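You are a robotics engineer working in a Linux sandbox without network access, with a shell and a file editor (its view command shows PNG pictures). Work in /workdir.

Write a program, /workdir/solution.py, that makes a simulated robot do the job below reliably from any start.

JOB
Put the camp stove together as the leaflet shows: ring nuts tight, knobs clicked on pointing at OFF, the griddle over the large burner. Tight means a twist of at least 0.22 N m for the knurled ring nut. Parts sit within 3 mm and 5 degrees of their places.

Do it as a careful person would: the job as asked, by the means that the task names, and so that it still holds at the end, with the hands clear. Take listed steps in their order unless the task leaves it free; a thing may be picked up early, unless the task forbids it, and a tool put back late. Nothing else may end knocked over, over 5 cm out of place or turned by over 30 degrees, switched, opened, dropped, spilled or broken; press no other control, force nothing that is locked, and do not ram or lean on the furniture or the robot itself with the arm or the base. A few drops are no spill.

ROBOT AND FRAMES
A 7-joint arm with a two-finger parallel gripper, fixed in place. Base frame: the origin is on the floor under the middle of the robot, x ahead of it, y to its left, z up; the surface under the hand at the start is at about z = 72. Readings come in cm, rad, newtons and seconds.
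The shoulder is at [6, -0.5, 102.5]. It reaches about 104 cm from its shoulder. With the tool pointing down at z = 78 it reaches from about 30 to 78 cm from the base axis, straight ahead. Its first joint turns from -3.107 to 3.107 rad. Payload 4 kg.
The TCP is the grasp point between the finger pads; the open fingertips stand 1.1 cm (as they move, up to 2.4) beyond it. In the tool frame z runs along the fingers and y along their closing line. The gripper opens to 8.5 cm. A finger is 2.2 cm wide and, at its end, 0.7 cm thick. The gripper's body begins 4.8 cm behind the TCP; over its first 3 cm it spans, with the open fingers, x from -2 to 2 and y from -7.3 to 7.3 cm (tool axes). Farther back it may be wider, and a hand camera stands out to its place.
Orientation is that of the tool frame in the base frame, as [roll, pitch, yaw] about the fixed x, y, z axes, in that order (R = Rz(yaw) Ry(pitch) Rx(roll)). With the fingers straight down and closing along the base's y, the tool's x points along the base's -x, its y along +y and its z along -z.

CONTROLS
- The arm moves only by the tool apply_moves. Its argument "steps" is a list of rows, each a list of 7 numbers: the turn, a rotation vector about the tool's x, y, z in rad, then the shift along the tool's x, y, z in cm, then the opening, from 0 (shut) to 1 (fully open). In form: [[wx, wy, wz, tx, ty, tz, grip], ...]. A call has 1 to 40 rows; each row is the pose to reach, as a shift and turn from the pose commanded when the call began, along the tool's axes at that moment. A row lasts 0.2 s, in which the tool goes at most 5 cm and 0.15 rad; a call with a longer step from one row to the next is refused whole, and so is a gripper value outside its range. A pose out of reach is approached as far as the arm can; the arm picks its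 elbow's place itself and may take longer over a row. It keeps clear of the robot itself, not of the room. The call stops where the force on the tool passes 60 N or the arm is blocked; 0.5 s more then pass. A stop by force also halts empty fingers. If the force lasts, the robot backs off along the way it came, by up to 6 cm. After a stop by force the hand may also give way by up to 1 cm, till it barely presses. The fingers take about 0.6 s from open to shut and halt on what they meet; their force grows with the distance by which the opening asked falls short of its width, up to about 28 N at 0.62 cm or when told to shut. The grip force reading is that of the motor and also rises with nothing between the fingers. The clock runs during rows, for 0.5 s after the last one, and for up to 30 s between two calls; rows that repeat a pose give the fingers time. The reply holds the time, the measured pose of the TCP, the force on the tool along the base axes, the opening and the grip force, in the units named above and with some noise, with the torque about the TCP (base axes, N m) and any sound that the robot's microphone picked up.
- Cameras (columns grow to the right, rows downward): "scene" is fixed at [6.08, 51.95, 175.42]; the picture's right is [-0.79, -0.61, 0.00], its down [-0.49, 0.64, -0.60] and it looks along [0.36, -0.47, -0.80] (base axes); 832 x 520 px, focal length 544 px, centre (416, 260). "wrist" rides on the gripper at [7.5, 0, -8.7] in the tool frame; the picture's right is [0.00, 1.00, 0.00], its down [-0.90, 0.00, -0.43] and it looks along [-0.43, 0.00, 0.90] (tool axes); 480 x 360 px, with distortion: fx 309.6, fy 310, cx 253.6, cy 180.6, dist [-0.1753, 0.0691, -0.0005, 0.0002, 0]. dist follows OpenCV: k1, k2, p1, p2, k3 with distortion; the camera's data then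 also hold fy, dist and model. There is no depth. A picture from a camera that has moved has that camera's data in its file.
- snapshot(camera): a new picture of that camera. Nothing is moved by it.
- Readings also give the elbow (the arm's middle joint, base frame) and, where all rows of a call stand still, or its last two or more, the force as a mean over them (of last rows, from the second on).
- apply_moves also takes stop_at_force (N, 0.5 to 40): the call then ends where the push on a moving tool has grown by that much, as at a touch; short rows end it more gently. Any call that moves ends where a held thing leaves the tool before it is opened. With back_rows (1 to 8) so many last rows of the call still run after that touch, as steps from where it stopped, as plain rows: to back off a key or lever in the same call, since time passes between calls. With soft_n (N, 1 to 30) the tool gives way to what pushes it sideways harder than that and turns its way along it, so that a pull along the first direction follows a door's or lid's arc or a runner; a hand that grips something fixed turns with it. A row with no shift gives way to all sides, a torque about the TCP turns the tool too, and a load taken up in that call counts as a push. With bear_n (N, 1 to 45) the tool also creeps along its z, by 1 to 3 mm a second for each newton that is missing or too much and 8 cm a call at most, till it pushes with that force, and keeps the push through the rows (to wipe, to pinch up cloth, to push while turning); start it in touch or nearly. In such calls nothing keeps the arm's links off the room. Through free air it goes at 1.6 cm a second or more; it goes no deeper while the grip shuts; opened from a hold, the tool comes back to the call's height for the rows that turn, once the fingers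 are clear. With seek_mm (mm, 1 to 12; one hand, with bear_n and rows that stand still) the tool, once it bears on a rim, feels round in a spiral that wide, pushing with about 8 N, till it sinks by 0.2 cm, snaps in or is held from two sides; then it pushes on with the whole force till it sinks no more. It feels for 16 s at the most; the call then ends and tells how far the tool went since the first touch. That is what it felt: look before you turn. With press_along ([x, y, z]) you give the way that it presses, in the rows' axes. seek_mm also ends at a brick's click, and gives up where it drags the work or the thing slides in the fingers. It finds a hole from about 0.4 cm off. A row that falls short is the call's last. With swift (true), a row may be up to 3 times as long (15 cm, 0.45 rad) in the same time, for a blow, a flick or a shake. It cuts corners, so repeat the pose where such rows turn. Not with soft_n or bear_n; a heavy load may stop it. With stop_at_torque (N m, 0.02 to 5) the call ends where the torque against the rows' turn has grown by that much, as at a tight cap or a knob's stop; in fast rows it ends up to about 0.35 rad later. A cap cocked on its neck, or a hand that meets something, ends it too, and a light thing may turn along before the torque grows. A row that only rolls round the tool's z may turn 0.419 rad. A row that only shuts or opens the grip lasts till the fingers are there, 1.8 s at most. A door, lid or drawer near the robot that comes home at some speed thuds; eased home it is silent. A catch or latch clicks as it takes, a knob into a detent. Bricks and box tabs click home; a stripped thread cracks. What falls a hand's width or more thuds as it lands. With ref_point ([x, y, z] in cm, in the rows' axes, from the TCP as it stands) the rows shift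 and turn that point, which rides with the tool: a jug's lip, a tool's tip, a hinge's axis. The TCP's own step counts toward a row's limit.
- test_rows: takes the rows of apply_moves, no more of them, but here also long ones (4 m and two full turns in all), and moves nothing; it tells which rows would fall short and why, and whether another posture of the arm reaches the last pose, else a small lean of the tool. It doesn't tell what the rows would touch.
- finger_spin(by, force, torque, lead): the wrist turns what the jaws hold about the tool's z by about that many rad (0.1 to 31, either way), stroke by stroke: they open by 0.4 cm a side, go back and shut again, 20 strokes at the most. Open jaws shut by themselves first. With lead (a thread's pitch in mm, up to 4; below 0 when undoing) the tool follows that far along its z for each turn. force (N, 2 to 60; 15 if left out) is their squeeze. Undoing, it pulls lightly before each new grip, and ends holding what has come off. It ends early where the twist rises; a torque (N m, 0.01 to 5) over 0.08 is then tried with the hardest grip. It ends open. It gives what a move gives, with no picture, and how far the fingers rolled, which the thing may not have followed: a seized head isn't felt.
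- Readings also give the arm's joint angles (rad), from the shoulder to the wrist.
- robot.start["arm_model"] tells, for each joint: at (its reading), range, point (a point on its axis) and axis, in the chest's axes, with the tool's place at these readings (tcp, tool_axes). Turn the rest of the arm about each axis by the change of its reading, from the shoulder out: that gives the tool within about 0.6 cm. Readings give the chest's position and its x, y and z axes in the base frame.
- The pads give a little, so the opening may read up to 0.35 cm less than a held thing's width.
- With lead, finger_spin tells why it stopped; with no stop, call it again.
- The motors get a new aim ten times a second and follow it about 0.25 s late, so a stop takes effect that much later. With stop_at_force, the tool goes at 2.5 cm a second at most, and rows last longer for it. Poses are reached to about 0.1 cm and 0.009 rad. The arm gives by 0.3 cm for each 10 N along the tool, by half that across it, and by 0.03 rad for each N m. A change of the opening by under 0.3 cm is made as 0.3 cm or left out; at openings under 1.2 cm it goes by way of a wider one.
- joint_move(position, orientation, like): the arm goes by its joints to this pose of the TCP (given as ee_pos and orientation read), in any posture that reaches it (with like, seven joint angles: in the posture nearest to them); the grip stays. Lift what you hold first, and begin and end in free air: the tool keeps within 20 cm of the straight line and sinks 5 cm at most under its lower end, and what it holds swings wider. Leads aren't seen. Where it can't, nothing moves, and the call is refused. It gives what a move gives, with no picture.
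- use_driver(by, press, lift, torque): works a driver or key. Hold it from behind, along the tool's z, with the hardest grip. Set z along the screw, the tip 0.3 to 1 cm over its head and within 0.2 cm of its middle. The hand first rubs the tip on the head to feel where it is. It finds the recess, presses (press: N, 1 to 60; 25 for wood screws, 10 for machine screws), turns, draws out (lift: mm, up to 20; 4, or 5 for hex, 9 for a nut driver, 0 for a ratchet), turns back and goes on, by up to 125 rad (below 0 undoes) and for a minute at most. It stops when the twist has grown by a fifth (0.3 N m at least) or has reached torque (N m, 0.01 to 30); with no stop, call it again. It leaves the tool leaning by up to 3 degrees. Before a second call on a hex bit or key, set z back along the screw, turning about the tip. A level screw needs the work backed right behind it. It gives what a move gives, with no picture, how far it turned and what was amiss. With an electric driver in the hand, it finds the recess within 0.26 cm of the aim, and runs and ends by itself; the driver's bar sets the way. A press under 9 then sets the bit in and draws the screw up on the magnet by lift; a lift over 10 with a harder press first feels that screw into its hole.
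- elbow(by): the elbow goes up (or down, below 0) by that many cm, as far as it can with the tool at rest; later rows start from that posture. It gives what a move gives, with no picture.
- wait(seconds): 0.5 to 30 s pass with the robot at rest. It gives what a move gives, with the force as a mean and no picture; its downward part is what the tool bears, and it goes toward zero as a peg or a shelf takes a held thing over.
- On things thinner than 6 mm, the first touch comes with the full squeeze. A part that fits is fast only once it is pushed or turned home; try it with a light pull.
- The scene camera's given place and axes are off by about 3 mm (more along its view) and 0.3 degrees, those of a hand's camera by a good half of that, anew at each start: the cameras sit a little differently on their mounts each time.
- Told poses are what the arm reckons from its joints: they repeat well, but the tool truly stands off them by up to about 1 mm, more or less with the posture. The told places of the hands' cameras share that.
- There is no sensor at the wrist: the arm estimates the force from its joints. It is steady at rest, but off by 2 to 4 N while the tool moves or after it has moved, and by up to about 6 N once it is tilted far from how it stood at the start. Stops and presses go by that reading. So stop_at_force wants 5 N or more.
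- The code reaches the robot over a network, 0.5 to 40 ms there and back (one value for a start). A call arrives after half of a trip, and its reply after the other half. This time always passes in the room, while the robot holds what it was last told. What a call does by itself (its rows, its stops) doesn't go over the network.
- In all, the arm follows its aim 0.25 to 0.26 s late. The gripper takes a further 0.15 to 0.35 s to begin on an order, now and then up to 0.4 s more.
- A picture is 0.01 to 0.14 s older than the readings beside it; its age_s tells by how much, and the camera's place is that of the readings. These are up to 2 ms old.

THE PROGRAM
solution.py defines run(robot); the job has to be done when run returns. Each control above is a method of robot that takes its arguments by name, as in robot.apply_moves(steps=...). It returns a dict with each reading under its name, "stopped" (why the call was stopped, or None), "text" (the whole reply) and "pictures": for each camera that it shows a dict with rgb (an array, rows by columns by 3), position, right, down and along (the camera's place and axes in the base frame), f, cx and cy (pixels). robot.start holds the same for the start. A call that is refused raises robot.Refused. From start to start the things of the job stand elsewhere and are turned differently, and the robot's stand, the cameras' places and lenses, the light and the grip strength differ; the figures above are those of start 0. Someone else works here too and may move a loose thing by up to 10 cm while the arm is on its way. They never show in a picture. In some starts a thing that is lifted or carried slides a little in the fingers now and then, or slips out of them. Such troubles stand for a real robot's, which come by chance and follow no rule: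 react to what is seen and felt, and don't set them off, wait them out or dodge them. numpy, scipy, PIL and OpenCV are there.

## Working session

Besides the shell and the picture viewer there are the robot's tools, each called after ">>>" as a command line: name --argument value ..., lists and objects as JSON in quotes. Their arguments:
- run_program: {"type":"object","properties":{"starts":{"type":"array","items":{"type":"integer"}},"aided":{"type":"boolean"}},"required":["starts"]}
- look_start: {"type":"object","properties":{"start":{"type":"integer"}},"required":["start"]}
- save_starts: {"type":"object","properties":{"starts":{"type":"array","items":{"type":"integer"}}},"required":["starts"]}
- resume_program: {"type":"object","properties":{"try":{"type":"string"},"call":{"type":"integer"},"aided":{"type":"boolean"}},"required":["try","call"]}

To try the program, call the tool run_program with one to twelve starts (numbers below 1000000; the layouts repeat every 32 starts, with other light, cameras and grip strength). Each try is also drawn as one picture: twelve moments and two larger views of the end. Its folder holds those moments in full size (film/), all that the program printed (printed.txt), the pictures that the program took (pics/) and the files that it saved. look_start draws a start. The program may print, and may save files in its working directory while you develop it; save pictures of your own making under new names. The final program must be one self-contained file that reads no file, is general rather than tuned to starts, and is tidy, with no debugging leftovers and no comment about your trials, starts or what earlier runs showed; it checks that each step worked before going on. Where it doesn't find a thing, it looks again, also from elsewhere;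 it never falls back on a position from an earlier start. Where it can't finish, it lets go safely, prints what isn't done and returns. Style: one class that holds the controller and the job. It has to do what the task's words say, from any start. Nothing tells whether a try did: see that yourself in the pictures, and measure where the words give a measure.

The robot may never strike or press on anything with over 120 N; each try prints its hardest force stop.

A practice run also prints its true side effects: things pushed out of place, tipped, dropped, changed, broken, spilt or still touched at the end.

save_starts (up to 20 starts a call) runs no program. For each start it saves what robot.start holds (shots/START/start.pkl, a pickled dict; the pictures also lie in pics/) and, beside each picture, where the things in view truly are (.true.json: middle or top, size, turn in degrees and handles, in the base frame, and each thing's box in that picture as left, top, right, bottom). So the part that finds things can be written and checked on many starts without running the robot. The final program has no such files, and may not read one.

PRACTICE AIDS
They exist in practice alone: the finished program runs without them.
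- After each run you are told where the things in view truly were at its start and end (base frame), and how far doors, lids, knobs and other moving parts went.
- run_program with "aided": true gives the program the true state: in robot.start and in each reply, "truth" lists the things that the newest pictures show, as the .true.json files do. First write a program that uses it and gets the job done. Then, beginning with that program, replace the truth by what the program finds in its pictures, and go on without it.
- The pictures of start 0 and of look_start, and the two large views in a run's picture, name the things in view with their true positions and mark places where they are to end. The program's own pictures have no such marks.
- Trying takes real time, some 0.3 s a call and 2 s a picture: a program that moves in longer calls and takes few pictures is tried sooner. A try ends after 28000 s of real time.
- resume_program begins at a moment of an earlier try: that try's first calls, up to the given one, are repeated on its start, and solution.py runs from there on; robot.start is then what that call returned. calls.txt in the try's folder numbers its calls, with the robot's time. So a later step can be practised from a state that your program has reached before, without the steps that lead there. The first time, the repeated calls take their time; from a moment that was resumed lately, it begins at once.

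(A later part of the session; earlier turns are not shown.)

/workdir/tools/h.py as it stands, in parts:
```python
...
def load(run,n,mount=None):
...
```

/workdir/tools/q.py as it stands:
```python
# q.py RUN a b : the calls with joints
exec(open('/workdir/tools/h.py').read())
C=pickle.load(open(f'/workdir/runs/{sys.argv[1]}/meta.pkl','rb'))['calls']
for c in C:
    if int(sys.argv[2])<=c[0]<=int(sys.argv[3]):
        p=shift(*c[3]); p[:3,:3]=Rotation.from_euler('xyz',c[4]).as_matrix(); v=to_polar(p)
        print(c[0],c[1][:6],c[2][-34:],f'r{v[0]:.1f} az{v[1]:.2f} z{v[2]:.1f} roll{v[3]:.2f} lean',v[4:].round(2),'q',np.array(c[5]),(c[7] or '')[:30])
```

```bash
cd /workdir && for r in 167 2004 165; do echo == $r; sed -n '/STEP 0/,$p' runs/039_start$r/log.txt | grep -v "confirm\|plan\|elbow\|OUT OF\|follow\|  hold  \|picked" | cut -c1-150; done; python3 tools/q.py 039_start167 56 68 | cut -c1-100
```

```text
== 167
[  40   97.0] STEP 0 knob
[  51  132.9]   hold SLID m0.93 | m0.93 | m0.98 [-0.01  0.14 -0.01] [-0.2  0.3  1.3] w 2.92 TRUE d[0.06 0.08 0.01] tilt 0 yaw -46.0/45
[  55  138.5]   press 6.0 gap 0.11 xy [ 0.01 -0.  ] stopped [-0.1, -1.2, 1.5]
[  56  139.2]   press 20.0 gap 0.11 xy [0.01 0.  ] no stop [0.0, -1.1, 1.2]
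[  57  139.2]   knob error 0.1 m0.99
[  59  143.0] HEARD snap put_on/snap_on/press_down
[  59  143.0]   press 28.0 gap -0.37 xy [-0.01  0.02] no stop [-1.3, -6.7, 23.4]
[  60  143.0]   hold SLID m0.25 | m0.67 | m0.99 [ 0.03 -0.04  0.43] [-1.2  0.4  6. ] w 2.92 TRUE d[ 0.12  0.02 -0.05] tilt 0 yaw -36.0/54
[  60  143.0]   knob error -10.8 m0.99
[  65  150.0] HEARD pop put_on/snap_on
[  65  150.0] MISHAP in put_on/snap_on : the arm fell short of a pose | ['m0.67 s0.84 [-27.31 -36.17  75.52] [-0.  -0.1 47.1]', 'm0.99 s1.00 [ 0.01  0
[  65  150.0]    last None F [0.4, -0.8, -0.8] T [0.1, -0.09, 0.01] w 2.92 miss [ 0.01  0.01 -0.65] [ 0.1 -0.1 -0. ] q [1.292, 0.604, -0.058, 1.89, 0.
[  66  151.7]   rest r44 az40 roll0.48 lean[-0. -1.] part tilt 0 cpu 0.4
[  69  162.0]   press 6.0 gap 0.10 xy [0.01 0.04] stopped [0.7, -2.6, 1.4]
[  81  183.9]   stray hunt knob m0.71 t0 [39.56 28.3  73.02] 
[  91  216.5]   stray hunt knob m0.75 t0 [39.59 28.29 73.02] 
[ 106  241.2]   press 6.0 gap 0.34 xy [ 0.05 -0.06] stopped [0.8, -2.3, -0.3]
[ 107  242.1]   press 20.0 gap 0.32 xy [-0.02  0.01] no stop [1.8, -2.6, 1.3]
[ 108  242.1]   hold SLID m0.94 | m0.95 | m0.99 [0.04 0.07 0.05] [-3.4  0.3 -0.4] w 3.0 TRUE d[ 0.06  0.03 -0.05] tilt 3 yaw -47.0/43
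[ 108  242.1]   knob error 0.3 m0.99
[ 109  245.0] HEARD snap put_on/snap_on/press_down
[ 109  245.0]   press 28.0 gap -0.32 xy [-0.03  0.05] no stop [-0.5, -7.3, 22.1]
[ 110  245.0]   hold SLID m0.21 | m0.92 | m0.99 [-0.02 -0.08  0.33] [ 3.2  0.  -0.2] w 3.07 TRUE d[ 0.1  -0.01  0.  ] tilt 0 yaw -47.0/43
[ 110  245.0]   knob error 0.5 m0.99
[ 113  249.4] STEP 1 knob
[ 125  269.1]   hold SLID m0.90 | m0.88 | m0.99 [-0.04  0.15  0.1 ] [0.9 0.2 0. ] w 3.0 TRUE d[-4.2   4.65 -8.06] tilt 0 yaw -47.0/43
[ 129  274.5]   press 6.0 gap 0.23 xy [ 0.01 -0.02] stopped [-0.8, -4.0, 2.2]
[ 130  275.2]   press 20.0 gap 0.22 xy [0. 0.] no stop [-0.9, -4.3, 4.0]
[ 131  275.2]   knob error -0.3 m0.99
[ 133  279.2] HEARD snap put_on/snap_on/press_down
[ 133  279.2]   press 28.0 gap -0.50 xy [-0.05  0.04] no stop [-2.1, -6.3, 24.7]
[ 134  279.2]   hold SLID m0.42 | m0.95 | m0.99 [ 0.  -0.1  0.6] [ 0.2 -0.3  0.6] w 3.11 TRUE d[-5.35  5.84 -0.08] tilt 0 yaw -47.0/35
[ 134  279.2]   knob error 8.6 m0.99
[ 140  288.3]   press 20.0 gap 0.61 xy [ 0.02 -0.03] no stop [-1.4, -2.2, 2.4]
[ 141  288.3]   hold SLID m0.24 | m0.92 | m0.99 [-0.02 -0.02 -0.5 ] [ 0.  -0.1 -0.7] w 3.0 TRUE d[-5.36  5.88 -0.1 ] tilt 0 yaw -47.0/34
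[ 141  288.3]   knob error 9.2 m0.99
[ 143  293.0]   press 32.0 gap -0.63 xy [-0.03  0.02] no stop [-3.6, -5.0, 25.2]
[ 144  293.0]   hold SLID m0.24 | m0.65 | m0.99 [ 0.03 -0.03  0.77] [ 2.5  0.3 -9.1] w 3.11 TRUE d[-5.41  5.89 -0.12] tilt 0 yaw -47.0/35
[ 144  293.0]   knob error 8.8 m0.99
[ 149  300.1] HEARD pop put_on/snap_on
[ 149  300.1] MISHAP in put_on/snap_on : the arm fell short of a pose | ['m0.65 s0.88 [14.19 41.09 75.46] [ 3.6  3.5 43.5]', 'm0.99 s1.00 [ 0.   -0.01
[ 149  300.1]    last None F [-0.8, 0.0, 1.0] T [0.06, -0.11, 0.01] w 3.07 miss [ 0.11 -0.02 -0.37] [-0.1  0.2  0.7] q [1.431, 0.578, 0.374, 2.033, -0
[ 150  301.8]   rest r44 az40 roll0.51 lean[-0. -4.] part tilt 0 cpu 0.4
[ 153  312.9]   press 6.0 gap 0.05 xy [0.02 0.04] stopped [1.3, -1.7, 1.8]
[ 164  333.0]   stray hunt knob m0.72 t0 [39.44 28.35 73.02] 
[ 174  364.3]   stray hunt knob m0.78 t0 [39.48 28.33 73.02] 
[ 185  383.7]   hold SLID m0.90 | m0.90 | m0.98 [-0.16  0.08 -0.02] [ 0.3  0.2 -0.4] w 2.92 TRUE d[-3.73  6.13 -7.91] tilt 0 yaw -47.0/43
[ 189  389.0]   press 6.0 gap 0.11 xy [0.01 0.  ] stopped [0.7, -2.8, 2.6]
[ 190  389.7]   press 20.0 gap 0.11 xy [-0.01  0.01] no stop [0.7, -2.8, 2.5]
[ 191  389.7]   knob error 0.3 m0.99
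[ 192  392.6] HEARD snap put_on/snap_on/press_down
[ 192  392.6]   press 28.0 gap -0.59 xy [ 0.04 -0.01] no stop [0.7, -6.9, 21.6]
[ 193  392.6]   hold SLID m0.26 | m0.69 | m0.98 [-0.03 -0.07  0.73] [ 0.6  0.8 -4.7] w 2.92 TRUE d[-5.43  5.87 -0.13] tilt 0 yaw -47.0/39
[ 193  392.6]   knob error 4.3 m0.98
[ 196  396.9] HEARD pop put_on/snap_on
[ 198  399.7]   press 20.0 gap 0.25 xy [-0.04  0.  ] no stop [-0.2, -1.2, 3.5]
[ 199  399.7]   knob error 5.5 m0.98
[ 201  403.9] HEARD snap put_on/snap_on/press_down
[ 201  403.9]   press 32.0 gap -0.29 xy [0.06 0.  ] no stop [1.3, -6.8, 29.3]
[ 202  403.9]   hold SLID m0.22 | m0.61 | m0.98 [-0.09  0.09  0.26] [-0.6 -1.9 -1.1] w 2.96 TRUE d[-5.3   5.88  0.03] tilt 0 yaw -47.0/42
[ 202  403.9]   knob error 1.0 m0.98
[ 203  406.0] HEARD pop put_on
[ 206  411.6] END fitted 2 cpu 89
== 2004
[  45   72.7] STEP 0 knob
[  60  113.8]   press 6.0 gap 0.14 xy [-0.01 -0.03] stopped [-0.4, -1.7, 1.6]
[  61  114.5]   press 20.0 gap 0.14 xy [0.01 0.  ] no stop [-1.5, -3.3, 1.9]
[  62  114.5]   knob error -0.3 m0.89
[  64  118.4] HEARD snap put_on/snap_on/press_down
[  64  118.4]   press 28.0 gap -0.08 xy [-0.   -0.04] stopped [-2.9, -2.2, 2.4]
[  65  118.4]   hold SLID m0.86 | m0.86 | m0.92 [-0.02 -0.02  0.21] [-0.3 -0.5  0.3] w 2.91 
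[  65  118.4]   knob error -4.4 m0.92
[  66  120.1] HEARD pop put_on/snap_on
[  67  121.2]   press 20.0 gap 0.24 xy [0.03 0.05] no stop [-3.3, -3.2, 2.2]
[  68  121.2]   knob error -5.1 m0.92
[  70  125.2] HEARD snap put_on/snap_on/press_down
[  70  125.2]   press 32.0 gap -0.28 xy [-0.   -0.07] no stop [-8.8, -1.4, 29.4]
[  71  125.2]   hold SLID m0.19 | m0.83 | m0.93 [-0.01 -0.03  0.45] [-0.4 -0.   0.8] w 2.97 
[  71  125.2]   knob error -0.1 m0.93
[  74  129.6] STEP 1 knob
[  89  151.7]   press 6.0 gap 0.12 xy [-0.02  0.02] stopped [-1.2, -0.3, 0.9]
[  90  152.4]   press 20.0 gap 0.13 xy [0. 0.] no stop [-0.9, 0.0, 0.6]
[  91  152.4]   knob error 0.0 m0.89
[  93  156.4] HEARD snap put_on/snap_on/press_down
[  93  156.4]   press 28.0 gap -0.01 xy [-0.03 -0.04] stopped [0.6, 0.9, 1.0]
[  94  156.4]   knob error 8.7 m0.92
[  97  160.9]   press 20.0 gap 0.13 xy [0.02 0.01] no stop [-2.1, -1.9, -13.1]
[  98  160.9]   knob error 9.3 m0.94
[  99  162.3] HEARD pop put_on/snap_on
[ 101  166.2] HEARD snap put_on/snap_on/press_down
[ 101  166.2]   press 32.0 gap -0.05 xy [0.07 0.01] stopped [0.6, -0.3, 1.3]
[ 102  166.2]   knob error -0.8 m0.89
[ 105  171.7] END fitted 2 cpu 29
== 165
[  41   70.3] STEP 0 knob
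[  52  110.2]   hold SLID m0.82 | m0.81 | m0.92 [ 0.16 -0.13 -0.01] [-0.4 -0.5 -0.9] w 2.91 
[  56  116.0]   press 6.0 gap 0.11 xy [0.03 0.  ] stopped [-0.1, -0.2, 1.0]
[  57  116.7]   press 20.0 gap 0.11 xy [0. 0.] no stop [0.0, -0.2, 0.8]
[  58  116.7]   knob error -0.3 m0.93
[  60  120.6] HEARD snap put_on/snap_on/press_down
[  60  120.6]   press 28.0 gap -0.01 xy [-0.03 -0.03] stopped [-0.7, 0.8, 0.1]
[  61  120.6]   knob error -4.3 m0.92
[  63  124.0] HEARD pop put_on/snap_on
[  66  128.3]   press 20.0 gap 0.20 xy [ 0.   -0.05] no stop [-0.2, 0.1, -0.5]
[  67  128.3]   knob error -5.1 m0.92
[  69  132.6] HEARD snap put_on/snap_on/press_down
[  69  132.6]   press 32.0 gap -0.01 xy [0.01 0.  ] stopped [0.3, 0.5, -0.2]
[  70  132.6]   knob error 0.4 m0.91
[  72  135.6] STEP 1 knob
[  87  156.9]   press 6.0 gap 0.17 xy [ 0.   -0.04] stopped [0.5, 0.6, 0.4]
[  88  157.7]   press 20.0 gap 0.17 xy [0.01 0.  ] no stop [0.5, 0.7, 0.2]
[  89  157.7]   hold SLID m0.79 | m0.81 | m0.91 [ 0.1   0.07 -0.06] [ 1.  -1.   0.4] w 3.0 
[  89  157.7]   knob error -0.5 m0.91
[  91  161.7] HEARD snap put_on/snap_on/press_down
[  91  161.7]   press 28.0 gap -0.05 xy [ 0.   -0.05] stopped [1.2, -2.7, 0.4]
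[  92  161.7]   knob error 9.4 m0.89
[  94  166.0] HEARD pop put_on/snap_on
[  97  169.9]   press 20.0 gap 0.17 xy [-0.01  0.02] no stop [-0.5, 0.7, -0.3]
[  98  169.9]   knob error 9.4 m0.87
[ 100  174.2] HEARD snap put_on/snap_on/press_down
[ 100  174.2]   press 32.0 gap -0.03 xy [-0.04  0.  ] stopped [-0.7, 1.0, 0.7]
[ 101  174.2]   knob error -0.1 m0.90
[ 104  179.7] END fitted 2 cpu 30
56 apply_ put_on/snap_on/press_down r43.0 az1.33 z80.5 roll0.70 lean [-0.01 -0.  ] q [ 1.31  0.62 -0
58 apply_ put_on/snap_on r42.9 az1.33 z80.5 roll0.79 lean [-0.01 -0.  ] q [ 1.29  0.62 -0.05  1.9   
59 apply_ put_on/snap_on/press_down r43.0 az1.33 z80.0 roll0.79 lean [-0.01 -0.  ] q [ 1.29  0.63 -0
61 apply_ put_on/snap_on r43.0 az1.33 z80.0 roll0.79 lean [-0.01 -0.  ] q [ 1.29  0.63 -0.05  1.9   
62 apply_ put_on/snap_on r43.0 az1.33 z80.0 roll0.79 lean [-0. -0.] q [ 1.29  0.63 -0.05  1.9   0.06
63 elbow put_on/snap_on r43.0 az1.33 z80.0 roll0.79 lean [-0. -0.] q [ 1.29  0.63 -0.05  1.9   0.06 
64 apply_ put_on/snap_on r42.9 az1.33 z80.0 roll0.79 lean [-0.01 -0.  ] q [ 1.29  0.63 -0.06  1.9   
65 apply_ put_on/snap_on r43.0 az1.33 z81.2 roll0.79 lean [-0.01 -0.  ] q [ 1.29  0.6  -0.06  1.89  
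66 apply_ recover r43.0 az1.33 z84.1 roll0.79 lean [-0.01 -0.  ] q [ 1.28  0.55 -0.07  1.86  0.06  0
67 apply_ recover/set_down r43.9 az0.70 z78.0 roll0.48 lean [-0.   -0.02] q [ 0.8   0.67  0.15  1.9 
68 apply_ recover/set_down r43.9 az0.70 z78.1 roll0.48 lean [-0.   -0.02] q [ 0.8   0.67  0.15  1.9 
```

```bash
cd /workdir && grep -l "HEARD pop" runs/*/log.txt; cat > tools/q2.py <<'E'
import pickle,sys
M=pickle.load(open(f'/workdir/runs/{sys.argv[1]}/meta.pkl','rb'))
for c in M['calls']:
    if int(sys.argv[2])<=c[0]<=int(sys.argv[3]): print(c[0],c[2],c[3],c[4],c[6],(c[7] or '')[:60])
E
python3 tools/q2.py 039_start167 192 206; python3 tools/q2.py 037_start167 301 306;  python3 tools/q2.py 039_start2004 68 74; sed -n 200,206p runs/039_start167/calls.txt
```

```text
runs/022_start129/log.txt
runs/038_start167/log.txt
runs/039_start165/log.txt
runs/039_start167/log.txt
runs/039_start2004/log.txt
192 put_on/snap_on/press_down [21.79, 35.93, 79.79] [3.138, -0.003, 0.241] [0.7, -6.9, 21.6] 
194 put_on/snap_on [21.79, 35.93, 79.79] [3.135, -0.003, 0.241] [2.8, -5.5, 12.0] 
195 put_on/snap_on [21.79, 35.93, 79.79] [3.133, -0.005, 0.241] [4.2, -2.7, 0.0] 
196 put_on/snap_on [21.74, 35.97, 79.9] [3.135, -0.004, 0.234] [1.9, -1.7, 2.1] 
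197 put_on/snap_on [21.75, 35.91, 80.33] [-3.136, 0.0, 0.234] [0.7, -1.3, 0.4] 
198 put_on/snap_on/press_down [21.74, 35.93, 79.89] [-3.136, 0.0, 0.234] [-0.2, -1.2, 3.5] 
200 put_on/snap_on [21.72, 35.93, 79.9] [-3.138, -0.003, 0.325] [2.0, -0.1, 2.7] 
201 put_on/snap_on/press_down [21.82, 35.94, 79.36] [-3.14, -0.002, 0.332] [1.3, -6.8, 29.3] 
203 put_on [21.77, 35.97, 79.48] [-3.14, -0.002, 0.332] [0.3, 0.3, 0.3] 
204 put_on [21.68, 35.89, 84.15] [-3.14, -0.002, 0.332] [0.8, -0.3, -1.0] 
205 put_on [21.81, 36.04, 85.35] [-3.14, -0.004, 0.332] [-0.8, -1.2, 0.4] 
206  [21.85, 35.96, 107.93] [-3.14, -0.004, 0.332] [0.4, -2.4, 0.1] 
301 put_on/lower/press_down [16.08, 41.78, 81.01] [3.141, 0.0, 0.475] [1.0, -1.4, 1.4] stopped in row 7: the force on the tool changed by as much a
303 put_on/snap_on/press_down [16.14, 41.78, 80.02] [3.14, -0.003, 0.473] [0.9, -10.7, 22.7] 
304 put_on [16.13, 41.79, 80.03] [3.14, -0.003, 0.471] [-0.2, -3.5, 1.3] 
305 put_on [16.03, 41.88, 84.99] [3.141, -0.005, 0.48] [0.4, -0.4, 1.2] 
306 put_on [16.14, 41.77, 85.98] [-3.136, 0.002, 0.472] [0.4, -1.3, -0.5] 
69 put_on/snap_on [45.99, -8.09, 80.37] [3.138, -0.003, -1.131] [-2.9, -2.2, 2.0] 
70 put_on/snap_on/press_down [45.96, -8.17, 79.86] [3.14, -0.005, -1.149] [-8.8, -1.4, 29.4] 
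72 put_on [45.96, -8.17, 79.86] [3.14, -0.005, -1.15] [-0.4, -0.6, 0.3] 
73 put_on [46.0, -8.02, 84.63] [3.138, 0.002, -1.134] [-0.2, -0.9, -0.9] 
74 put_on [45.97, -8.19, 85.77] [3.141, -0.005, -1.15] [-0.9, -0.1, -0.7] 
200 401.0 s apply_moves
201 403.9 s apply_moves
202 403.9 s snapshot
203 406.0 s apply_moves
204 407.7 s apply_moves
205 408.6 s apply_moves
206 411.6 s apply_moves
```

```bash
cd /workdir && ls && wc -l src/* && cat tools/build.py && cat tools/ed.py
```

```text
pics
runs
shots
solution.py
src
start0
tmp
tools
   86 src/10_geometry.py
  153 src/20_outlines.py
   24 src/25_hand.py
  256 src/30_vision.py
   84 src/32_strays.py
   90 src/35_fixtures.py
  215 src/40_space.py
  127 src/45_steps.py
  786 src/50_job.py
 1821 total
"""build.py [final | dbg | resume RUN STEP]"""
import sys, glob, pickle, base64
src=''.join(open(f).read() for f in sorted(glob.glob('/workdir/src/[0-8]*.py')))
mode=sys.argv[1] if len(sys.argv)>1 else 'dbg'
if mode!='final':
    dbg=open('/workdir/tools/dbg.py').read()
    if mode=='resume':
        n,state=pickle.load(open(f'/workdir/runs/{sys.argv[2]}/meta.pkl','rb'))['step'+sys.argv[3]]
        dbg=dbg.replace('_RESUME = None',f'_RESUME = ({n}, {base64.b64encode(state)!r}, {int(sys.argv[4]) if sys.argv[4:] else 99})'); print('resume at call',n)
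    import os
    src+=dbg+(open(os.environ['X']).read() if os.environ.get('X') else '')
compile(src,'solution.py','exec')
open('/workdir/solution.py','w').write(src)
def sub(f,a,b):
    s=open(f).read(); assert s.count(a)==1,(f,a,s.count(a)); open(f,'w').write(s.replace(a,b))
def between(f,a,b,new):
    s=open(f).read(); assert s.count(a)==1,(f,a,s.count(a)); i=s.index(a); j=s.index(b,i) if b else len(s); open(f,'w').write(s[:i]+new+s[j:])
G,O,H,V,F,S,T,J=['/workdir/src/'+n+'.py' for n in '10_geometry 20_outlines 25_hand 30_vision 35_fixtures 40_space 45_steps 50_job'.split()]
D='/workdir/tools/dbg.py'
```

```bash
cd /workdir && cat src/50_job.py | head -520
```

```text
# ------------------------------------------------------------------ the job

STOVE_MARKS = np.vstack([STOVE_POSTS, STOVE_WASHERS, STOVE_ARROWS])
STOVE_OUTLINE = np.vstack([STOVE_BODY, STOVE_MARKS])
STOVE_SHELL = np.vstack([STOVE_BODY, STOVE_ARROWS])
MOUNT_SPREAD = (0.2, 0.2, 0.35, 0.006, 0.006, 0.006)
SEARCH_OFFSETS = (0, 0), (0, 0), (0.18, 0), (-0.18, 0), (0, 0.15), (0, -0.15), (0.4, 0), (-0.4, 0)
STRAY_VIEWS = (0.0, 0.0), (0.45, -1.6), (0.35, PI), (0.45, 1.6)
ATTEMPTS = 12
CLEAR_Z = TABLE_Z + 28.0
MOST_SAG = 0.35
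NUT_TORQUE, NUT_LEAD = 0.33, 1.5


def straightened(pose):
    """A leaning shield's pose, set upright about its middle."""
    return standing(*carry(pose, 5 * UP)[:2], pose[2, 3], yaw_of(pose))


def settled(sightings):
    """One part for each place that has sightings: of the kind that they favour, the surest first."""
    parts, left = [], sorted(sightings, key=lambda part: -part.weight)
    while left:
        here = [part for part in left if overlap(part, left[0])]
        left = [part for part in left if not overlap(part, left[0])]
        votes = [sum(other.weight for other in here if other.kind is part.kind) for part in here]
        parts.append((max(votes), here[int(np.argmax(votes))]))
    return [part for _, part in sorted(parts, key=lambda entry: -entry[0])]


def in_place(step, seat, pose):
    """Whether a part at a pose is as it should be on its seat; a shield may lean in its channel."""
    if step.kind.family == 'shield':
        return np.all(np.abs((inverse(pose) @ seat)[:2, 3]) < (0.24, 0.8))
    change = inverse(seat) @ pose
    twist = np.abs(wrap(yaw_of(change) - np.array(step.yaws))).min() if step.kind.symmetry else 0.0
    return np.linalg.norm(change[:3, 3]) < 0.25 and max(tilt_of(change), twist) < 0.075


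class StoveAssembler:
    """Drives the arm, keeps track of what stands where, and works through the leaflet."""

    def __init__(self, robot):
        self.robot = robot
        self.mount = np.eye(4)
        self.stove = self.table = self.table_colour = self.rack = self.leaflet = None
        self.sightings, self.hints, self.fitted, self.failed = [], [], [], []
        self.shields = [SimpleNamespace(kind=kind, slot=slot, pose=None) for kind, slot in RACK_SLOTS]
        self.held = self.lost = self.stray = None
        self.read(robot.start)
        self.aim, self.opening = self.tool, FULL_OPENING

    # -------------------------------------------------------------- the arm

    def read(self, reply):
        self.tool = shift(*reply['ee_pos'])
        self.tool[:3, :3] = Rotation.from_euler('xyz', reply['orientation']).as_matrix()
        self.width, self.joints = reply['width'], reply['joint angles']
        return reply

    def send(self, poses, **options):
        """Moves through the poses, one row each, and keeps track of the pose that is commanded."""
        for first in range(0, len(poses), 40):
            batch = np.array(poses[first:first + 40])
            moves = inverse(self.aim) @ batch
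            rows = np.c_[Rotation.from_matrix(moves[:, :3, :3]).as_rotvec(), moves[:, :3, 3],
                         np.full(len(moves), min(self.opening / FULL_OPENING, 1.0))]
            reply = self.read(self.robot.apply_moves(steps=rows.tolist(), **options))
            miss = inverse(batch[-1]) @ self.tool
            miss = np.r_[miss[:3, 3], rotvec_of(miss)]
            on_track = not reply['stopped'] and np.all(np.abs(miss) < (0.25, 0.25, 0.25, 0.03, 0.03, 0.03))
            self.aim = batch[-1] @ nudge(0.15 * miss) if on_track else self.tool
            if reply['stopped']:
                if 'stop_at_force' not in options or 'as much as was asked' not in reply['stopped']:
                    raise RuntimeError(f"a move was stopped: {reply['stopped']}")
                break
        return reply

    def move(self, goal, stride=3.0):
        """Goes straight to a pose; an arm that stays short of it gets its elbow raised."""
        for attempt in range(4):
            if attempt == 2:
                self.raise_elbow()
            self.send(paced(straight(self.aim, goal), stride))
            if alike(self.tool, goal, 0.25, 0.03):
                return
        raise RuntimeError('the arm fell short of a pose')

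    def raise_elbow(self):
        """The elbow drifts aside in wide turns of the hand, and the arm then reaches less."""
        self.read(self.robot.elbow(by=20.0))

    def set_jaws(self, opening):
        self.opening = opening
        self.send([self.aim])

    def spheres(self):
        """The hand and what it holds."""
        hand = np.vstack([hand_spheres(self.width), hand_spheres(max(self.opening, 0.0))])
        return hand if self.held is None else np.vstack([hand, part_spheres(self.held.kind, self.held.pose)])

    def travel(self, goal, floor=0.0):
        """Goes up, round the arm's axis at the lowest height that is clear, and down to a pose."""
        twisted = self.joints[5] < -0.4 or self.joints[3] > 2.5 or max(abs(self.joints[2]), abs(self.joints[4])) > 2.0
        if twisted and self.held is None:
            self.unwind()
        start, end = to_polar(self.aim), to_polar(goal)
        start[3] = self.joints[6] + wrap(start[3] - self.joints[6])
        spheres, solids = self.spheres(), self.solids()
        wanted = min(1.5, clearance(goal, spheres, solids) - 0.1)
        routes = []
        for z in np.arange(max(min(start[2], end[2]), floor), max(116.0, start[2], end[2], floor) + 1, 1.5):
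            over_start, over_end = start.copy(), end.copy()
            over_start[2], over_end[2] = max(z, start[2]), max(z, end[2])
            room = clearance(swing(over_start, over_end)(np.linspace(0, 1, 70)), spheres, solids).min()
            routes.append((room, [start, over_start, over_end, end]))
            if room >= wanted:
                break
        corners = max(routes, key=lambda route: route[0])[1]
        poses = [pose for a, b in zip(corners, corners[1:]) if np.abs(a - b).max() > 1e-3
                 for pose in paced(swing(a, b), 4.5 if self.held is None else 2.0)]
        if poses:
            self.send(poses)
        if abs(self.joints[2]) > 0.7:
            self.raise_elbow()
        if not alike(self.tool, goal, 0.25, 0.03):
            self.move(goal)

    def press_down(self, goal, force, beyond=0.5):
        """Lowers the tool onto a pose till it presses with a force; returns how far above it that was."""
        height = self.aim[2, 3] - goal[2, 3]
        levels = np.r_[np.arange(height - 0.3, 1.0, -0.3), np.arange(min(height - 0.15, 0.9), -beyond, -0.15), -beyond]
        reply = self.send(lifted(goal, levels), stop_at_force=force)
        return self.tool[2, 3] - goal[2, 3], reply

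    # -------------------------------------------------------------- looking

    def look(self):
        """A picture from the hand's camera, with the fingers masked out."""
        view = make_view(self.robot.snapshot(camera='wrist')['pictures']['wrist'], self.mount)
        for hull in finger_hulls(self.width):
            blank_out(view, carry(self.tool, hull))
        return view

    def look_at(self, target, distance, slant, roll, floor=0.0):
        """A picture of a point, or as near to that view as the hand has room; roll 0 looks from beyond it."""
        azimuth = azimuth_of(target)
        options = np.array(list(itertools.product((0, 5, 10, 20), (0, 0.15, 0.3, 0.5, 0.75, -0.25), wrap(ALL_YAWS))))
        poses = np.array([standing(*target, azimuth) @ turn(y=-inward) @ camera_pose(distance + more, slant, roll, spin)
                          for more, inward, spin in options])
        cramped = np.maximum(30 - np.linalg.norm(poses[:, :2, 3] - SHOULDER[:2], axis=1), 0)
        costs = np.abs(options) @ (0.12, 5.0, 0.3) + (PI - tilt_of(poses)) ** 2 + 0.03 * cramped ** 2
        spheres, solids = self.spheres(), self.solids()
        usable = (reach_margin(poses) >= 0) & (lowest(poses, spheres) > TABLE_Z + 2)
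        for index in np.argsort(costs):
            if usable[index] and clearance(poses[index], spheres, solids) > 2:
                self.travel(poses[index], floor)
                return self.look()
        raise RuntimeError('there is no room to look from')

    def views_round(self, pose):
        return [self.look_at(pose[:3, 3] + 3 * UP, 36.0, 0.35, roll) for roll in (-1.9, PI, 1.9)]

    def sweep(self, radius, roll, azimuths):
        """Pictures of the table from high up, round the arm."""
        if abs(azimuths[0] - azimuth_of(self.tool[:3, 3])) > abs(azimuths[-1] - azimuth_of(self.tool[:3, 3])):
            azimuths = azimuths[::-1]
        views = []
        for azimuth in azimuths:
            self.travel(shift(*around_arm(radius, azimuth, TABLE_Z)) @ camera_pose(50.0, 0.0, azimuth + roll), 110.0)
            views.append(self.look())
        return views

    def near_sweep(self):
        return self.sweep(52.0, PI / 2, np.radians(np.arange(-84, 85, 24)))

    def far_sweep(self, offset=0.0):
        azimuths = [a for a in np.radians(np.arange(-120, 121, 24)) + offset
                    if inside(self.table, around_arm(70.0, a, TABLE_Z)) > -4]
        return self.sweep(70.0, 0.0, azimuths)

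    def unwind(self):
        """Rises, and takes up the arm's plain posture with the elbow on top."""
        try:
            self.send(paced(straight(self.aim, lifted(self.aim, [114.0 - self.aim[2, 3]])[0]), 3.0))
        except RuntimeError:
            if self.tool[2, 3] < CLEAR_Z:
                raise
        azimuth = float(np.clip(azimuth_of(self.tool[:3, 3]), -1.4, 1.4))
        goal = shift(*around_arm(42.0, azimuth, 116.0)) @ tool_pose(azimuth, 0.4)
        with contextlib.suppress(self.robot.Refused):
            self.read(self.robot.joint_move(
                position=goal[:3, 3].tolist(), like=[azimuth, 0.0, 0.0, 1.4, 0.0, 1.3, 0.0],
                orientation=Rotation.from_matrix(goal[:3, :3]).as_euler('xyz').tolist()))
            self.aim = self.tool

    def survey(self):
        """Finds the table, the stove, the rack, the leaflet and the loose parts."""
        self.unwind()
        views = self.near_sweep()
        self.find_stove(views)
        self.table, _ = find_table(make_mosaic(views), self.stove)
        views += self.far_sweep()
        self.table, self.table_colour = find_table(make_mosaic(views), self.stove)
        self.find_rack(views)
        self.find_leaflet(views)
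        self.calibrate()
        for view in views:
            view.pose = view.told @ self.mount
            self.note_parts(view)

    def find_stove(self, views):
        """Finds the green stove, and with it the parts that are on it."""
        mosaic, before = make_mosaic(views), self.stove
        guess = find_patch(mosaic, mosaic.green, (15, 10)) @ shift(z=DECK_Z - TABLE_Z)
        outline = STOVE_SHELL if self.fitted else STOVE_OUTLINE
        self.stove = lock_on(facing_views(views, guess), outline, both_ways(guess, before), (2, 2), 0.12).pose
        for part in self.fitted:
            part.pose = self.stove @ inverse(before) @ part.pose

    def find_rack(self, views):
        """Finds the brown rack and the shields in it; the gap between the short ones tells its front."""
        mosaic = make_mosaic(views)
        free = (box_distance(mosaic.grid, self.stove, (15, 10)) > 1.5) & (inside(self.table, mosaic.grid) > 1)
        guess = find_patch(mosaic, np.clip(-greener(mosaic, self.table_colour), -0.05, 0.4) * free, (14, 4))
        views = facing_views(views, guess)
        shields = np.vstack([placed(part.slot, part.kind.outline) for part in self.shields])
        self.rack = lock_on(views, np.vstack([RACK_BLOCK, shields]), both_ways(guess, self.rack), (1.4, 1.5), 0.14).pose
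        if self.rack_is_full():
            self.rack = max(both_ways(self.rack), key=lambda way: agreement(
                views, shields[np.abs(shields[:, 0]) < 3], poses_around(way, (0, 0.6, 0.1), (1, 0.6, 0.1)), 1.0).max())
        for part in self.shields:
            part.pose = self.rack @ part.slot

    def rack_is_full(self):
        return len(self.shields) == len(RACK_SLOTS) and self.lost is None

    def find_leaflet(self, views):
        """Finds the leaflet, which stands facing the arm."""
        mosaic = make_mosaic(views)
        free = (box_distance(mosaic.grid, self.stove, (15, 10)) > 1.5) & (inside(self.table, mosaic.grid) > -12)
        free &= np.linalg.norm((mosaic.grid - SHOULDER)[..., :2], axis=2) > 30
        guess = find_patch(mosaic, np.clip(greener(mosaic, self.table_colour), 0, 0.15) * free, (21, 7))
        guess = max(both_ways(guess), key=lambda pose: pose[:2, 1] @ (pose[:2, 3] - SHOULDER[:2])) @ shift(y=-6)
        scene = make_view(self.robot.snapshot(camera='scene')['pictures']['scene'], np.eye(4))
        views = [*facing_views(views, guess, 4), scene]
        for guesses in ([guess], poses_around(guess, (0, 10, 10), (1, 10, 10), (5, 0.45, 0.45))):
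            found = lock_on(views, LEAFLET, guesses, (6, 7), 0.25)
            if found.match > 0.45:
                break
        self.leaflet = found.pose

    def calibrate(self):
        """Measures the stove's pose and the camera's true mount together, in views from all round."""
        middle, (large, small) = self.stove[:3, 3], (carry(self.stove, np.array([*at, 2.9])) for at in POSTS)
        views = [self.look_at(*aim, floor=92.0) for aim in (
            (middle, 32, 0.0, 0.0), (middle, 26, 0.3, -1.9), (large, 18, 0.45, -1.0), (middle, 23, 0.0, 0.5),
            (small, 18, 0.45, 1.2), (middle, 26, 0.3, 1.9))]
        self.stove = lock_on(views[:2], STOVE_OUTLINE, both_ways(self.stove), (1, 1), 0.04).pose
        for outline, reach in ((STOVE_OUTLINE, 6.0), (STOVE_MARKS, 4.0), (STOVE_MARKS, 2.0)):
            found = fit(views, outline, self.stove, (1, 1, 0.002, 0, 0, 0.1), reach, MOUNT_SPREAD)
            self.stove, self.mount = found.pose, self.mount @ found.mount
            for view in views:
                view.pose = view.told @ self.mount
        if found.match < 0.4:
            raise RuntimeError('the stove was not found')

    # -------------------------------------------------------------- what stands where

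    def unhidden(self, view):
        """A view with the leaflet and the loose shields masked out."""
        view = copy_of(view)
        blank_out(view, carry(self.leaflet @ LEAFLET_BOARD, corners(-21.5, 21.5, -0.5, 30.5, -1, 0)))
        for shield in self.shields:
            blank_out(view, carry(shield.pose, corners(-shield.kind.radius, shield.kind.radius, 0, 0, 0, 10)))
        return view

    def note_parts(self, view):
        """Notes the loose parts that a view shows, and returns those that stand upright."""
        view = self.unhidden(view)
        blank_out(view, carry(self.stove, corners(-15, 15, -10, 10, -5, 0)))
        found = [part for part in spot_parts(view, self.table_colour) if inside(self.table, part.pose[:3, 3]) > -2
                 and box_distance(part.pose[:3, 3], self.stove, (15, 10)) > 1
                 and box_distance(part.pose[:3, 3], self.rack, (14, 3.5)) > 1]
        upright = [part for part in found if part.upright]
        self.sightings += upright
        self.hints += [part for part in found if not part.upright]
        return upright

    def forget(self, part):
        self.sightings = [other for other in self.sightings if not overlap(part, other)]

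    def loose_parts(self):
        return settled(self.sightings)

    def solids(self, without=(), body=True):
        """Everything that the hand has to keep clear of, but for some parts and maybe the stove's body."""
        if self.leaflet is None:
            return []
        solids = [box(self.rack, 14.1, 3.6, 0.0, 2.8), *deck_solids(self.stove),
                  box(self.leaflet @ LEAFLET_BOARD @ shift(y=15.2), 21.3, 15.7, -1.0, 0.3),
                  *(tube(self.stove @ shift(*at), 1.0, 2.9) for at in POSTS)]
        if body:
            solids += [box(self.stove, 15.0, 10.0, -5.0, 0.0), box(self.stove @ shift(9.0, 10.6), 4.0, 0.6, -4.0, -1.0)]
        for part in self.loose_parts() + self.shields + self.fitted:
            if not any(part is other for other in (*without, self.held and self.held.part)):
                solids += solids_of(part.kind, part.pose)
        return solids

    def floor_under(self, pose):
        """The height of the deck or the table, whichever lies under a pose."""
        return DECK_Z if box_distance(pose[:3, 3], self.stove, (15, 10)) < 0 and pose[2, 3] > DECK_Z - 1 else TABLE_Z

    # -------------------------------------------------------------- planning

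    def placings(self, step, seat, held, opening):
        """The tool poses that put a held part at its seat, with their costs."""
        below = [part for part in self.fitted if apart(part.pose, seat) < 1 and step.kind is not SUPPORT]
        poses = np.array([seat @ turn(z=yaw) @ inverse(held) for yaw in step.yaws])
        solids = [solid for solid in self.solids(below, body=False) if apart(solid.pose, seat) > 0.5]
        margin = reach_margin(shift(z=step.hover + 0.5) @ poses)
        cramped = np.where(margin < 0, np.inf, 0.06 * np.maximum(5 - margin, 0) ** 2)
        return poses, pose_costs(poses, opening, near(solids, seat), DECK_Z - 0.25) + cramped

    def plan(self, part, step=None):
        """The grasp that suits both where the part stands and, with a step, where it goes."""
        grasps, floor = grasps_for(part), self.floor_under(part.pose)
        poses = part.pose @ np.array([grasp.pose for grasp in grasps])
        solids = [solid for solid in near(self.solids([part], body=floor < DECK_Z), part.pose)
                  if part.kind is SUPPORT or floor < DECK_Z or apart(solid.pose, part.pose) > 0.6]
        costs = pose_costs(poses, grasps[0].opening, solids, floor)
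        costs += [grasp.cost for grasp in grasps] + 0.1 * np.abs(roll_of(poses) - roll_of(self.tool))
        for failed in self.failed:
            costs += [3.0 * alike(pose, failed, 1.5, 0.35) for pose in poses]
        best, least = None, np.inf
        for index in np.argsort(costs):
            if costs[index] + 0.05 >= least:
                break
            grasp, cost = grasps[index], costs[index]
            if step is not None:
                cost += self.placings(step, self.stove @ step.seat, grasp.held, grasp.opening)[1].min()
            if cost < least:
                best, least = grasp, cost
        if best is None:
            raise RuntimeError(f'there is no way to take the {part.kind.name}')
        return best

    # -------------------------------------------------------------- finding

    def find(self, kind):
        """A loose part of a kind; looks where one was lost, and over the whole table if none is known."""
        place, self.lost, self.stray, self.hints = self.lost, None, None, []
        stray = None if place is None else self.find_stray(kind, place)
        if stray is not None:
            return stray
        for search in (self.far_sweep, self.near_sweep, lambda: self.far_sweep(0.2), list):
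            parts = [part for part in self.loose_parts() if part.kind is kind]
            if parts:
                return min(parts[:2], key=lambda part: any(apart(part.pose, pose) < 8 for pose in self.failed))
            for view in search():
                self.note_parts(view)
        hints = [hint for hint in self.hints
                 if hint.kind is kind and not any(overlap(hint, part) for part in self.loose_parts())]
        places = [*(hint.pose for hint in settled(hints)[:4]), self.stove, self.rack]
        return next(filter(None, (self.find_stray(kind, pose[:3, 3]) for pose in places)), None)

    def find_stray(self, kind, place):
        """Looks for a part that may have fallen near a place, from afar and from close by; both must agree."""
        self.opening, others = FULL_OPENING, self.loose_parts() + self.fitted
        place = np.r_[place[:2], TABLE_Z + 2]
        for distance, least in ((30.0, 0.25), (20.0, 0.3 if kind.radius < 3 else 0.42)):
            views = [self.unhidden(self.look_at(place, distance, *angles, floor=88.0)) for angles in STRAY_VIEWS]
            found = hunt(views, kind, place, self.table_colour, others)
            if found is None or found.match < least:
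                return None
            before, place = place, (found.pose @ kind.middle)[:3, 3]
        if np.linalg.norm(place - before) > 1.5:
            return None
        pose, floor = found.pose, self.floor_under(found.pose)
        if kind is NUT and tilt_of(pose) > PI / 2:
            pose = pose @ shift(z=kind.height) @ turn(x=PI)
        level = tilt_of(pose) * kind.radius < 0.25 and abs(pose[2, 3] - floor) < 0.3
        if level:
            pose = standing(*place[:2], floor)
        if kind.symmetry and tilt_of(pose) < 0.7:
            pose = ranked(views, kind.marks, poses_around(pose, (5, PI / kind.symmetry, 0.02)))[0]
        part = SimpleNamespace(kind=kind, pose=pose, weight=10.0)
        if level and not any(overlap(part, other) for other in others):
            self.sightings.append(part)
        else:
            self.stray = part
        return part

    def find_shield(self, step):
        """The next shield: in its channel if it was left there, else in the rack, found anew in case of doubt."""
        shield, seat = self.shields[0], self.stove @ step.seat @ turn(z=step.yaws[0])
        if self.lost is not None and apart(shift(*self.lost), seat) < 3 and self.measure_shield(shield, seat):
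            return shield
        doubtful = self.rack_is_full() or self.lost is not None or self.failed
        if not doubtful and self.measure_shield(shield, shield.pose):
            return shield
        self.opening = FULL_OPENING
        self.find_rack(self.views_round(self.rack))
        return shield if self.measure_shield(shield, shield.pose) else None

    def measure_shield(self, shield, guess):
        """Measures a shield that stands near a pose, in two views in which its ends show; tells if it is there."""
        shield.pose, middle, outline = guess, carry(guess, 6 * UP), shield.kind.outline
        facing = min((wrap(yaw_of(guess) + side - azimuth_of(middle)) for side in (-PI / 2, PI / 2)), key=abs)
        facing += PI if abs(facing) < 1.0 and apart(guess, shift(*SHOULDER)) > 40 else 0.0
        shield.views = [self.look_at(middle, 20 + shield.kind.radius, 0.45, facing + side) for side in (-0.5, 0.5)]
        pose = ranked(shield.views, outline, poses_around(guess, (0, 2.0, 0.1), (1, 1.0, 0.1)))[0]
        found = fit(shield.views, outline, pose, (1, 0.3, 0.05, 0.02, 0, 0.01))
        if found.match > 0.35:
            shield.pose = straightened(found.pose)
        return found.match > 0.35

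    def confirm(self, part, view, wide=False):
        """Takes a part's pose from a close view, or forgets the part if it is not there.

        A wide view also shows what stands round the part.
        """
        if part is self.stray:
            return
        sightings = self.note_parts(view) if wide else []
        if part.kind.family == 'shield':
            found = fit([*part.views, view], part.kind.outline, part.pose, (0.1, 0.3, 0.02, 0.02, 0, 0.01), 4.0)
            if found.match < 0.3:
                raise RuntimeError(f'the {part.kind.name} is not where it was')
            part.pose = straightened(found.pose)
            return
        found = refine_part([view], part.kind, part.pose)
        if found.seen < 0.3:
            return
        rivals = [other for other in sightings if overlap(other, part) and other.kind is not part.kind
                  and other.match > found.match + 0.1]
        self.forget(part)
        if found.match < 0.3 or rivals:
            self.sightings += [other for other in sightings if overlap(other, part)]
            raise RuntimeError(f'the {part.kind.name} is not where it was')
        if part.kind is KNOB and found.match + fit_pointer(view, found.pose).match < 1.15:
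            self.lost = found.pose[:3, 3]
            raise RuntimeError('the knob does not stand upright')
        if part.kind.symmetry:
            period = 2 * PI / part.kind.symmetry
            found.pose = found.pose @ turn(z=period * round((yaw_of(part.pose) - yaw_of(found.pose)) / period))
        part.pose, part.weight = found.pose, 10.0
        self.sightings.append(part)

    # -------------------------------------------------------------- holding

    def approach(self, part, step):
        """Brings the open hand before a part, looking at it again on the way; returns the grasp."""
        try:
            grasp = self.plan(part, step)
        except RuntimeError:
            self.confirm(part, self.look_at(part.pose[:3, 3], 25.0, 0.0, 0.0))
            grasp = self.plan(part, step)
        for _ in range(3):
            self.opening = grasp.opening
            self.travel(backed(part.pose @ grasp.pose, [9.0])[0])
            self.confirm(part, self.look(), wide=True)
            grasp = self.plan(part, step)
            if alike(backed(part.pose @ grasp.pose, [9.0])[0], self.tool, 2.0, 0.3):
                break
        self.move(backed(part.pose @ grasp.pose, [2.4])[0])
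        self.confirm(part, self.look())
        return grasp

    def pick(self, part, step=None):
        """Takes a part up, with a grasp that suits its step if there is one."""
        self.failed.append(part.pose)
        self.lost = part.pose[:3, 3] if part is self.stray else self.lost
        grasp = self.approach(part, step)
        goal = self.failed[-1] = part.pose @ grasp.pose
        self.move(backed(goal, [2.1])[0])
        if part is not self.stray:
            self.forget(part)
        self.lost = part.pose[:3, 3]
        self.send(backed(goal, (1.7, 1.3, 0.9, 0.6, 0.35, 0.15, 0.0, 0.0)), stop_at_force=8.0)
        if not alike(self.tool, goal, 0.25, 0.04):
            raise RuntimeError(f'the fingers met something on their way to the {part.kind.name}')
        self.set_jaws(max(grasp.width - 0.8, 0.0))
        if not max(0.08, grasp.width - 0.4) < self.width < grasp.width + 0.35:
            raise RuntimeError(f'the fingers did not close on the {part.kind.name}')
        self.failed.pop()
        self.held = SimpleNamespace(kind=part.kind, pose=grasp.held, grasp=grasp, width=self.width, part=part)
        if part.kind.family == 'shield':
            self.send(backed(self.aim, np.arange(1, 9) * 0.4))
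        else:
            self.lift()

    def lift(self):
        """Takes the held part off its support and measures how it sits between the pads."""
        held, stray = self.held, self.held.part is self.stray
        outline = held.outline = held.kind.body if stray or held.kind is GRIDDLE else held.kind.outline
        if stray or held.kind is GRIDDLE or tilt_of(held.grasp.pose @ held.grasp.held) > 0.05:
            self.move(lifted(self.aim, [3.0])[0], 1.0)
            held.seen = self.fit_held(self.look(), held.pose, True)
            held.pose = held.seen.pose if held.seen.match > 0.4 else held.pose
            return
        view = self.look()
        guesses = [held.part.pose, *(self.tool @ turn(z=a) @ held.pose for a in np.linspace(-0.1, 0.1, 11))]
        found = fit([view], outline, ranked([view], outline, guesses)[0], (0.3, 0.3, 0.02, 0.01, 0.01, 0.1), 5.0)
        if found.match > 0.3 and found.seen > 0.15:
            held.pose = inverse(self.tool) @ found.pose
        held.seen = self.fit_held(view, held.pose)
        self.move(lifted(self.aim, [2.0])[0], 1.0)

    def holding(self):
        return self.held is not None and self.width > max(0.5 * self.held.width, self.held.width - 0.4)

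    def fit_held(self, view, pose, search=False):
        """Fits the held part, which can slide and turn between the pads; the pose is in the tool frame."""
        pads = shift(z=fingertip(self.width) - 0.6)
        outline, guess = placed(inverse(pads) @ pose, self.held.outline), self.tool @ pads
        if search:
            spans = (0, 0.9, 0.1), (1, 0.12, 0.12), (2, 0.9, 0.15), (4, 0.2, 0.05)
            guess = ranked([view], outline, poses_around(guess, *spans))[0]
        found = fit([view], outline, guess, (0.2, 0.08, 0.2, 0.03, 0.05, 0.01))
```

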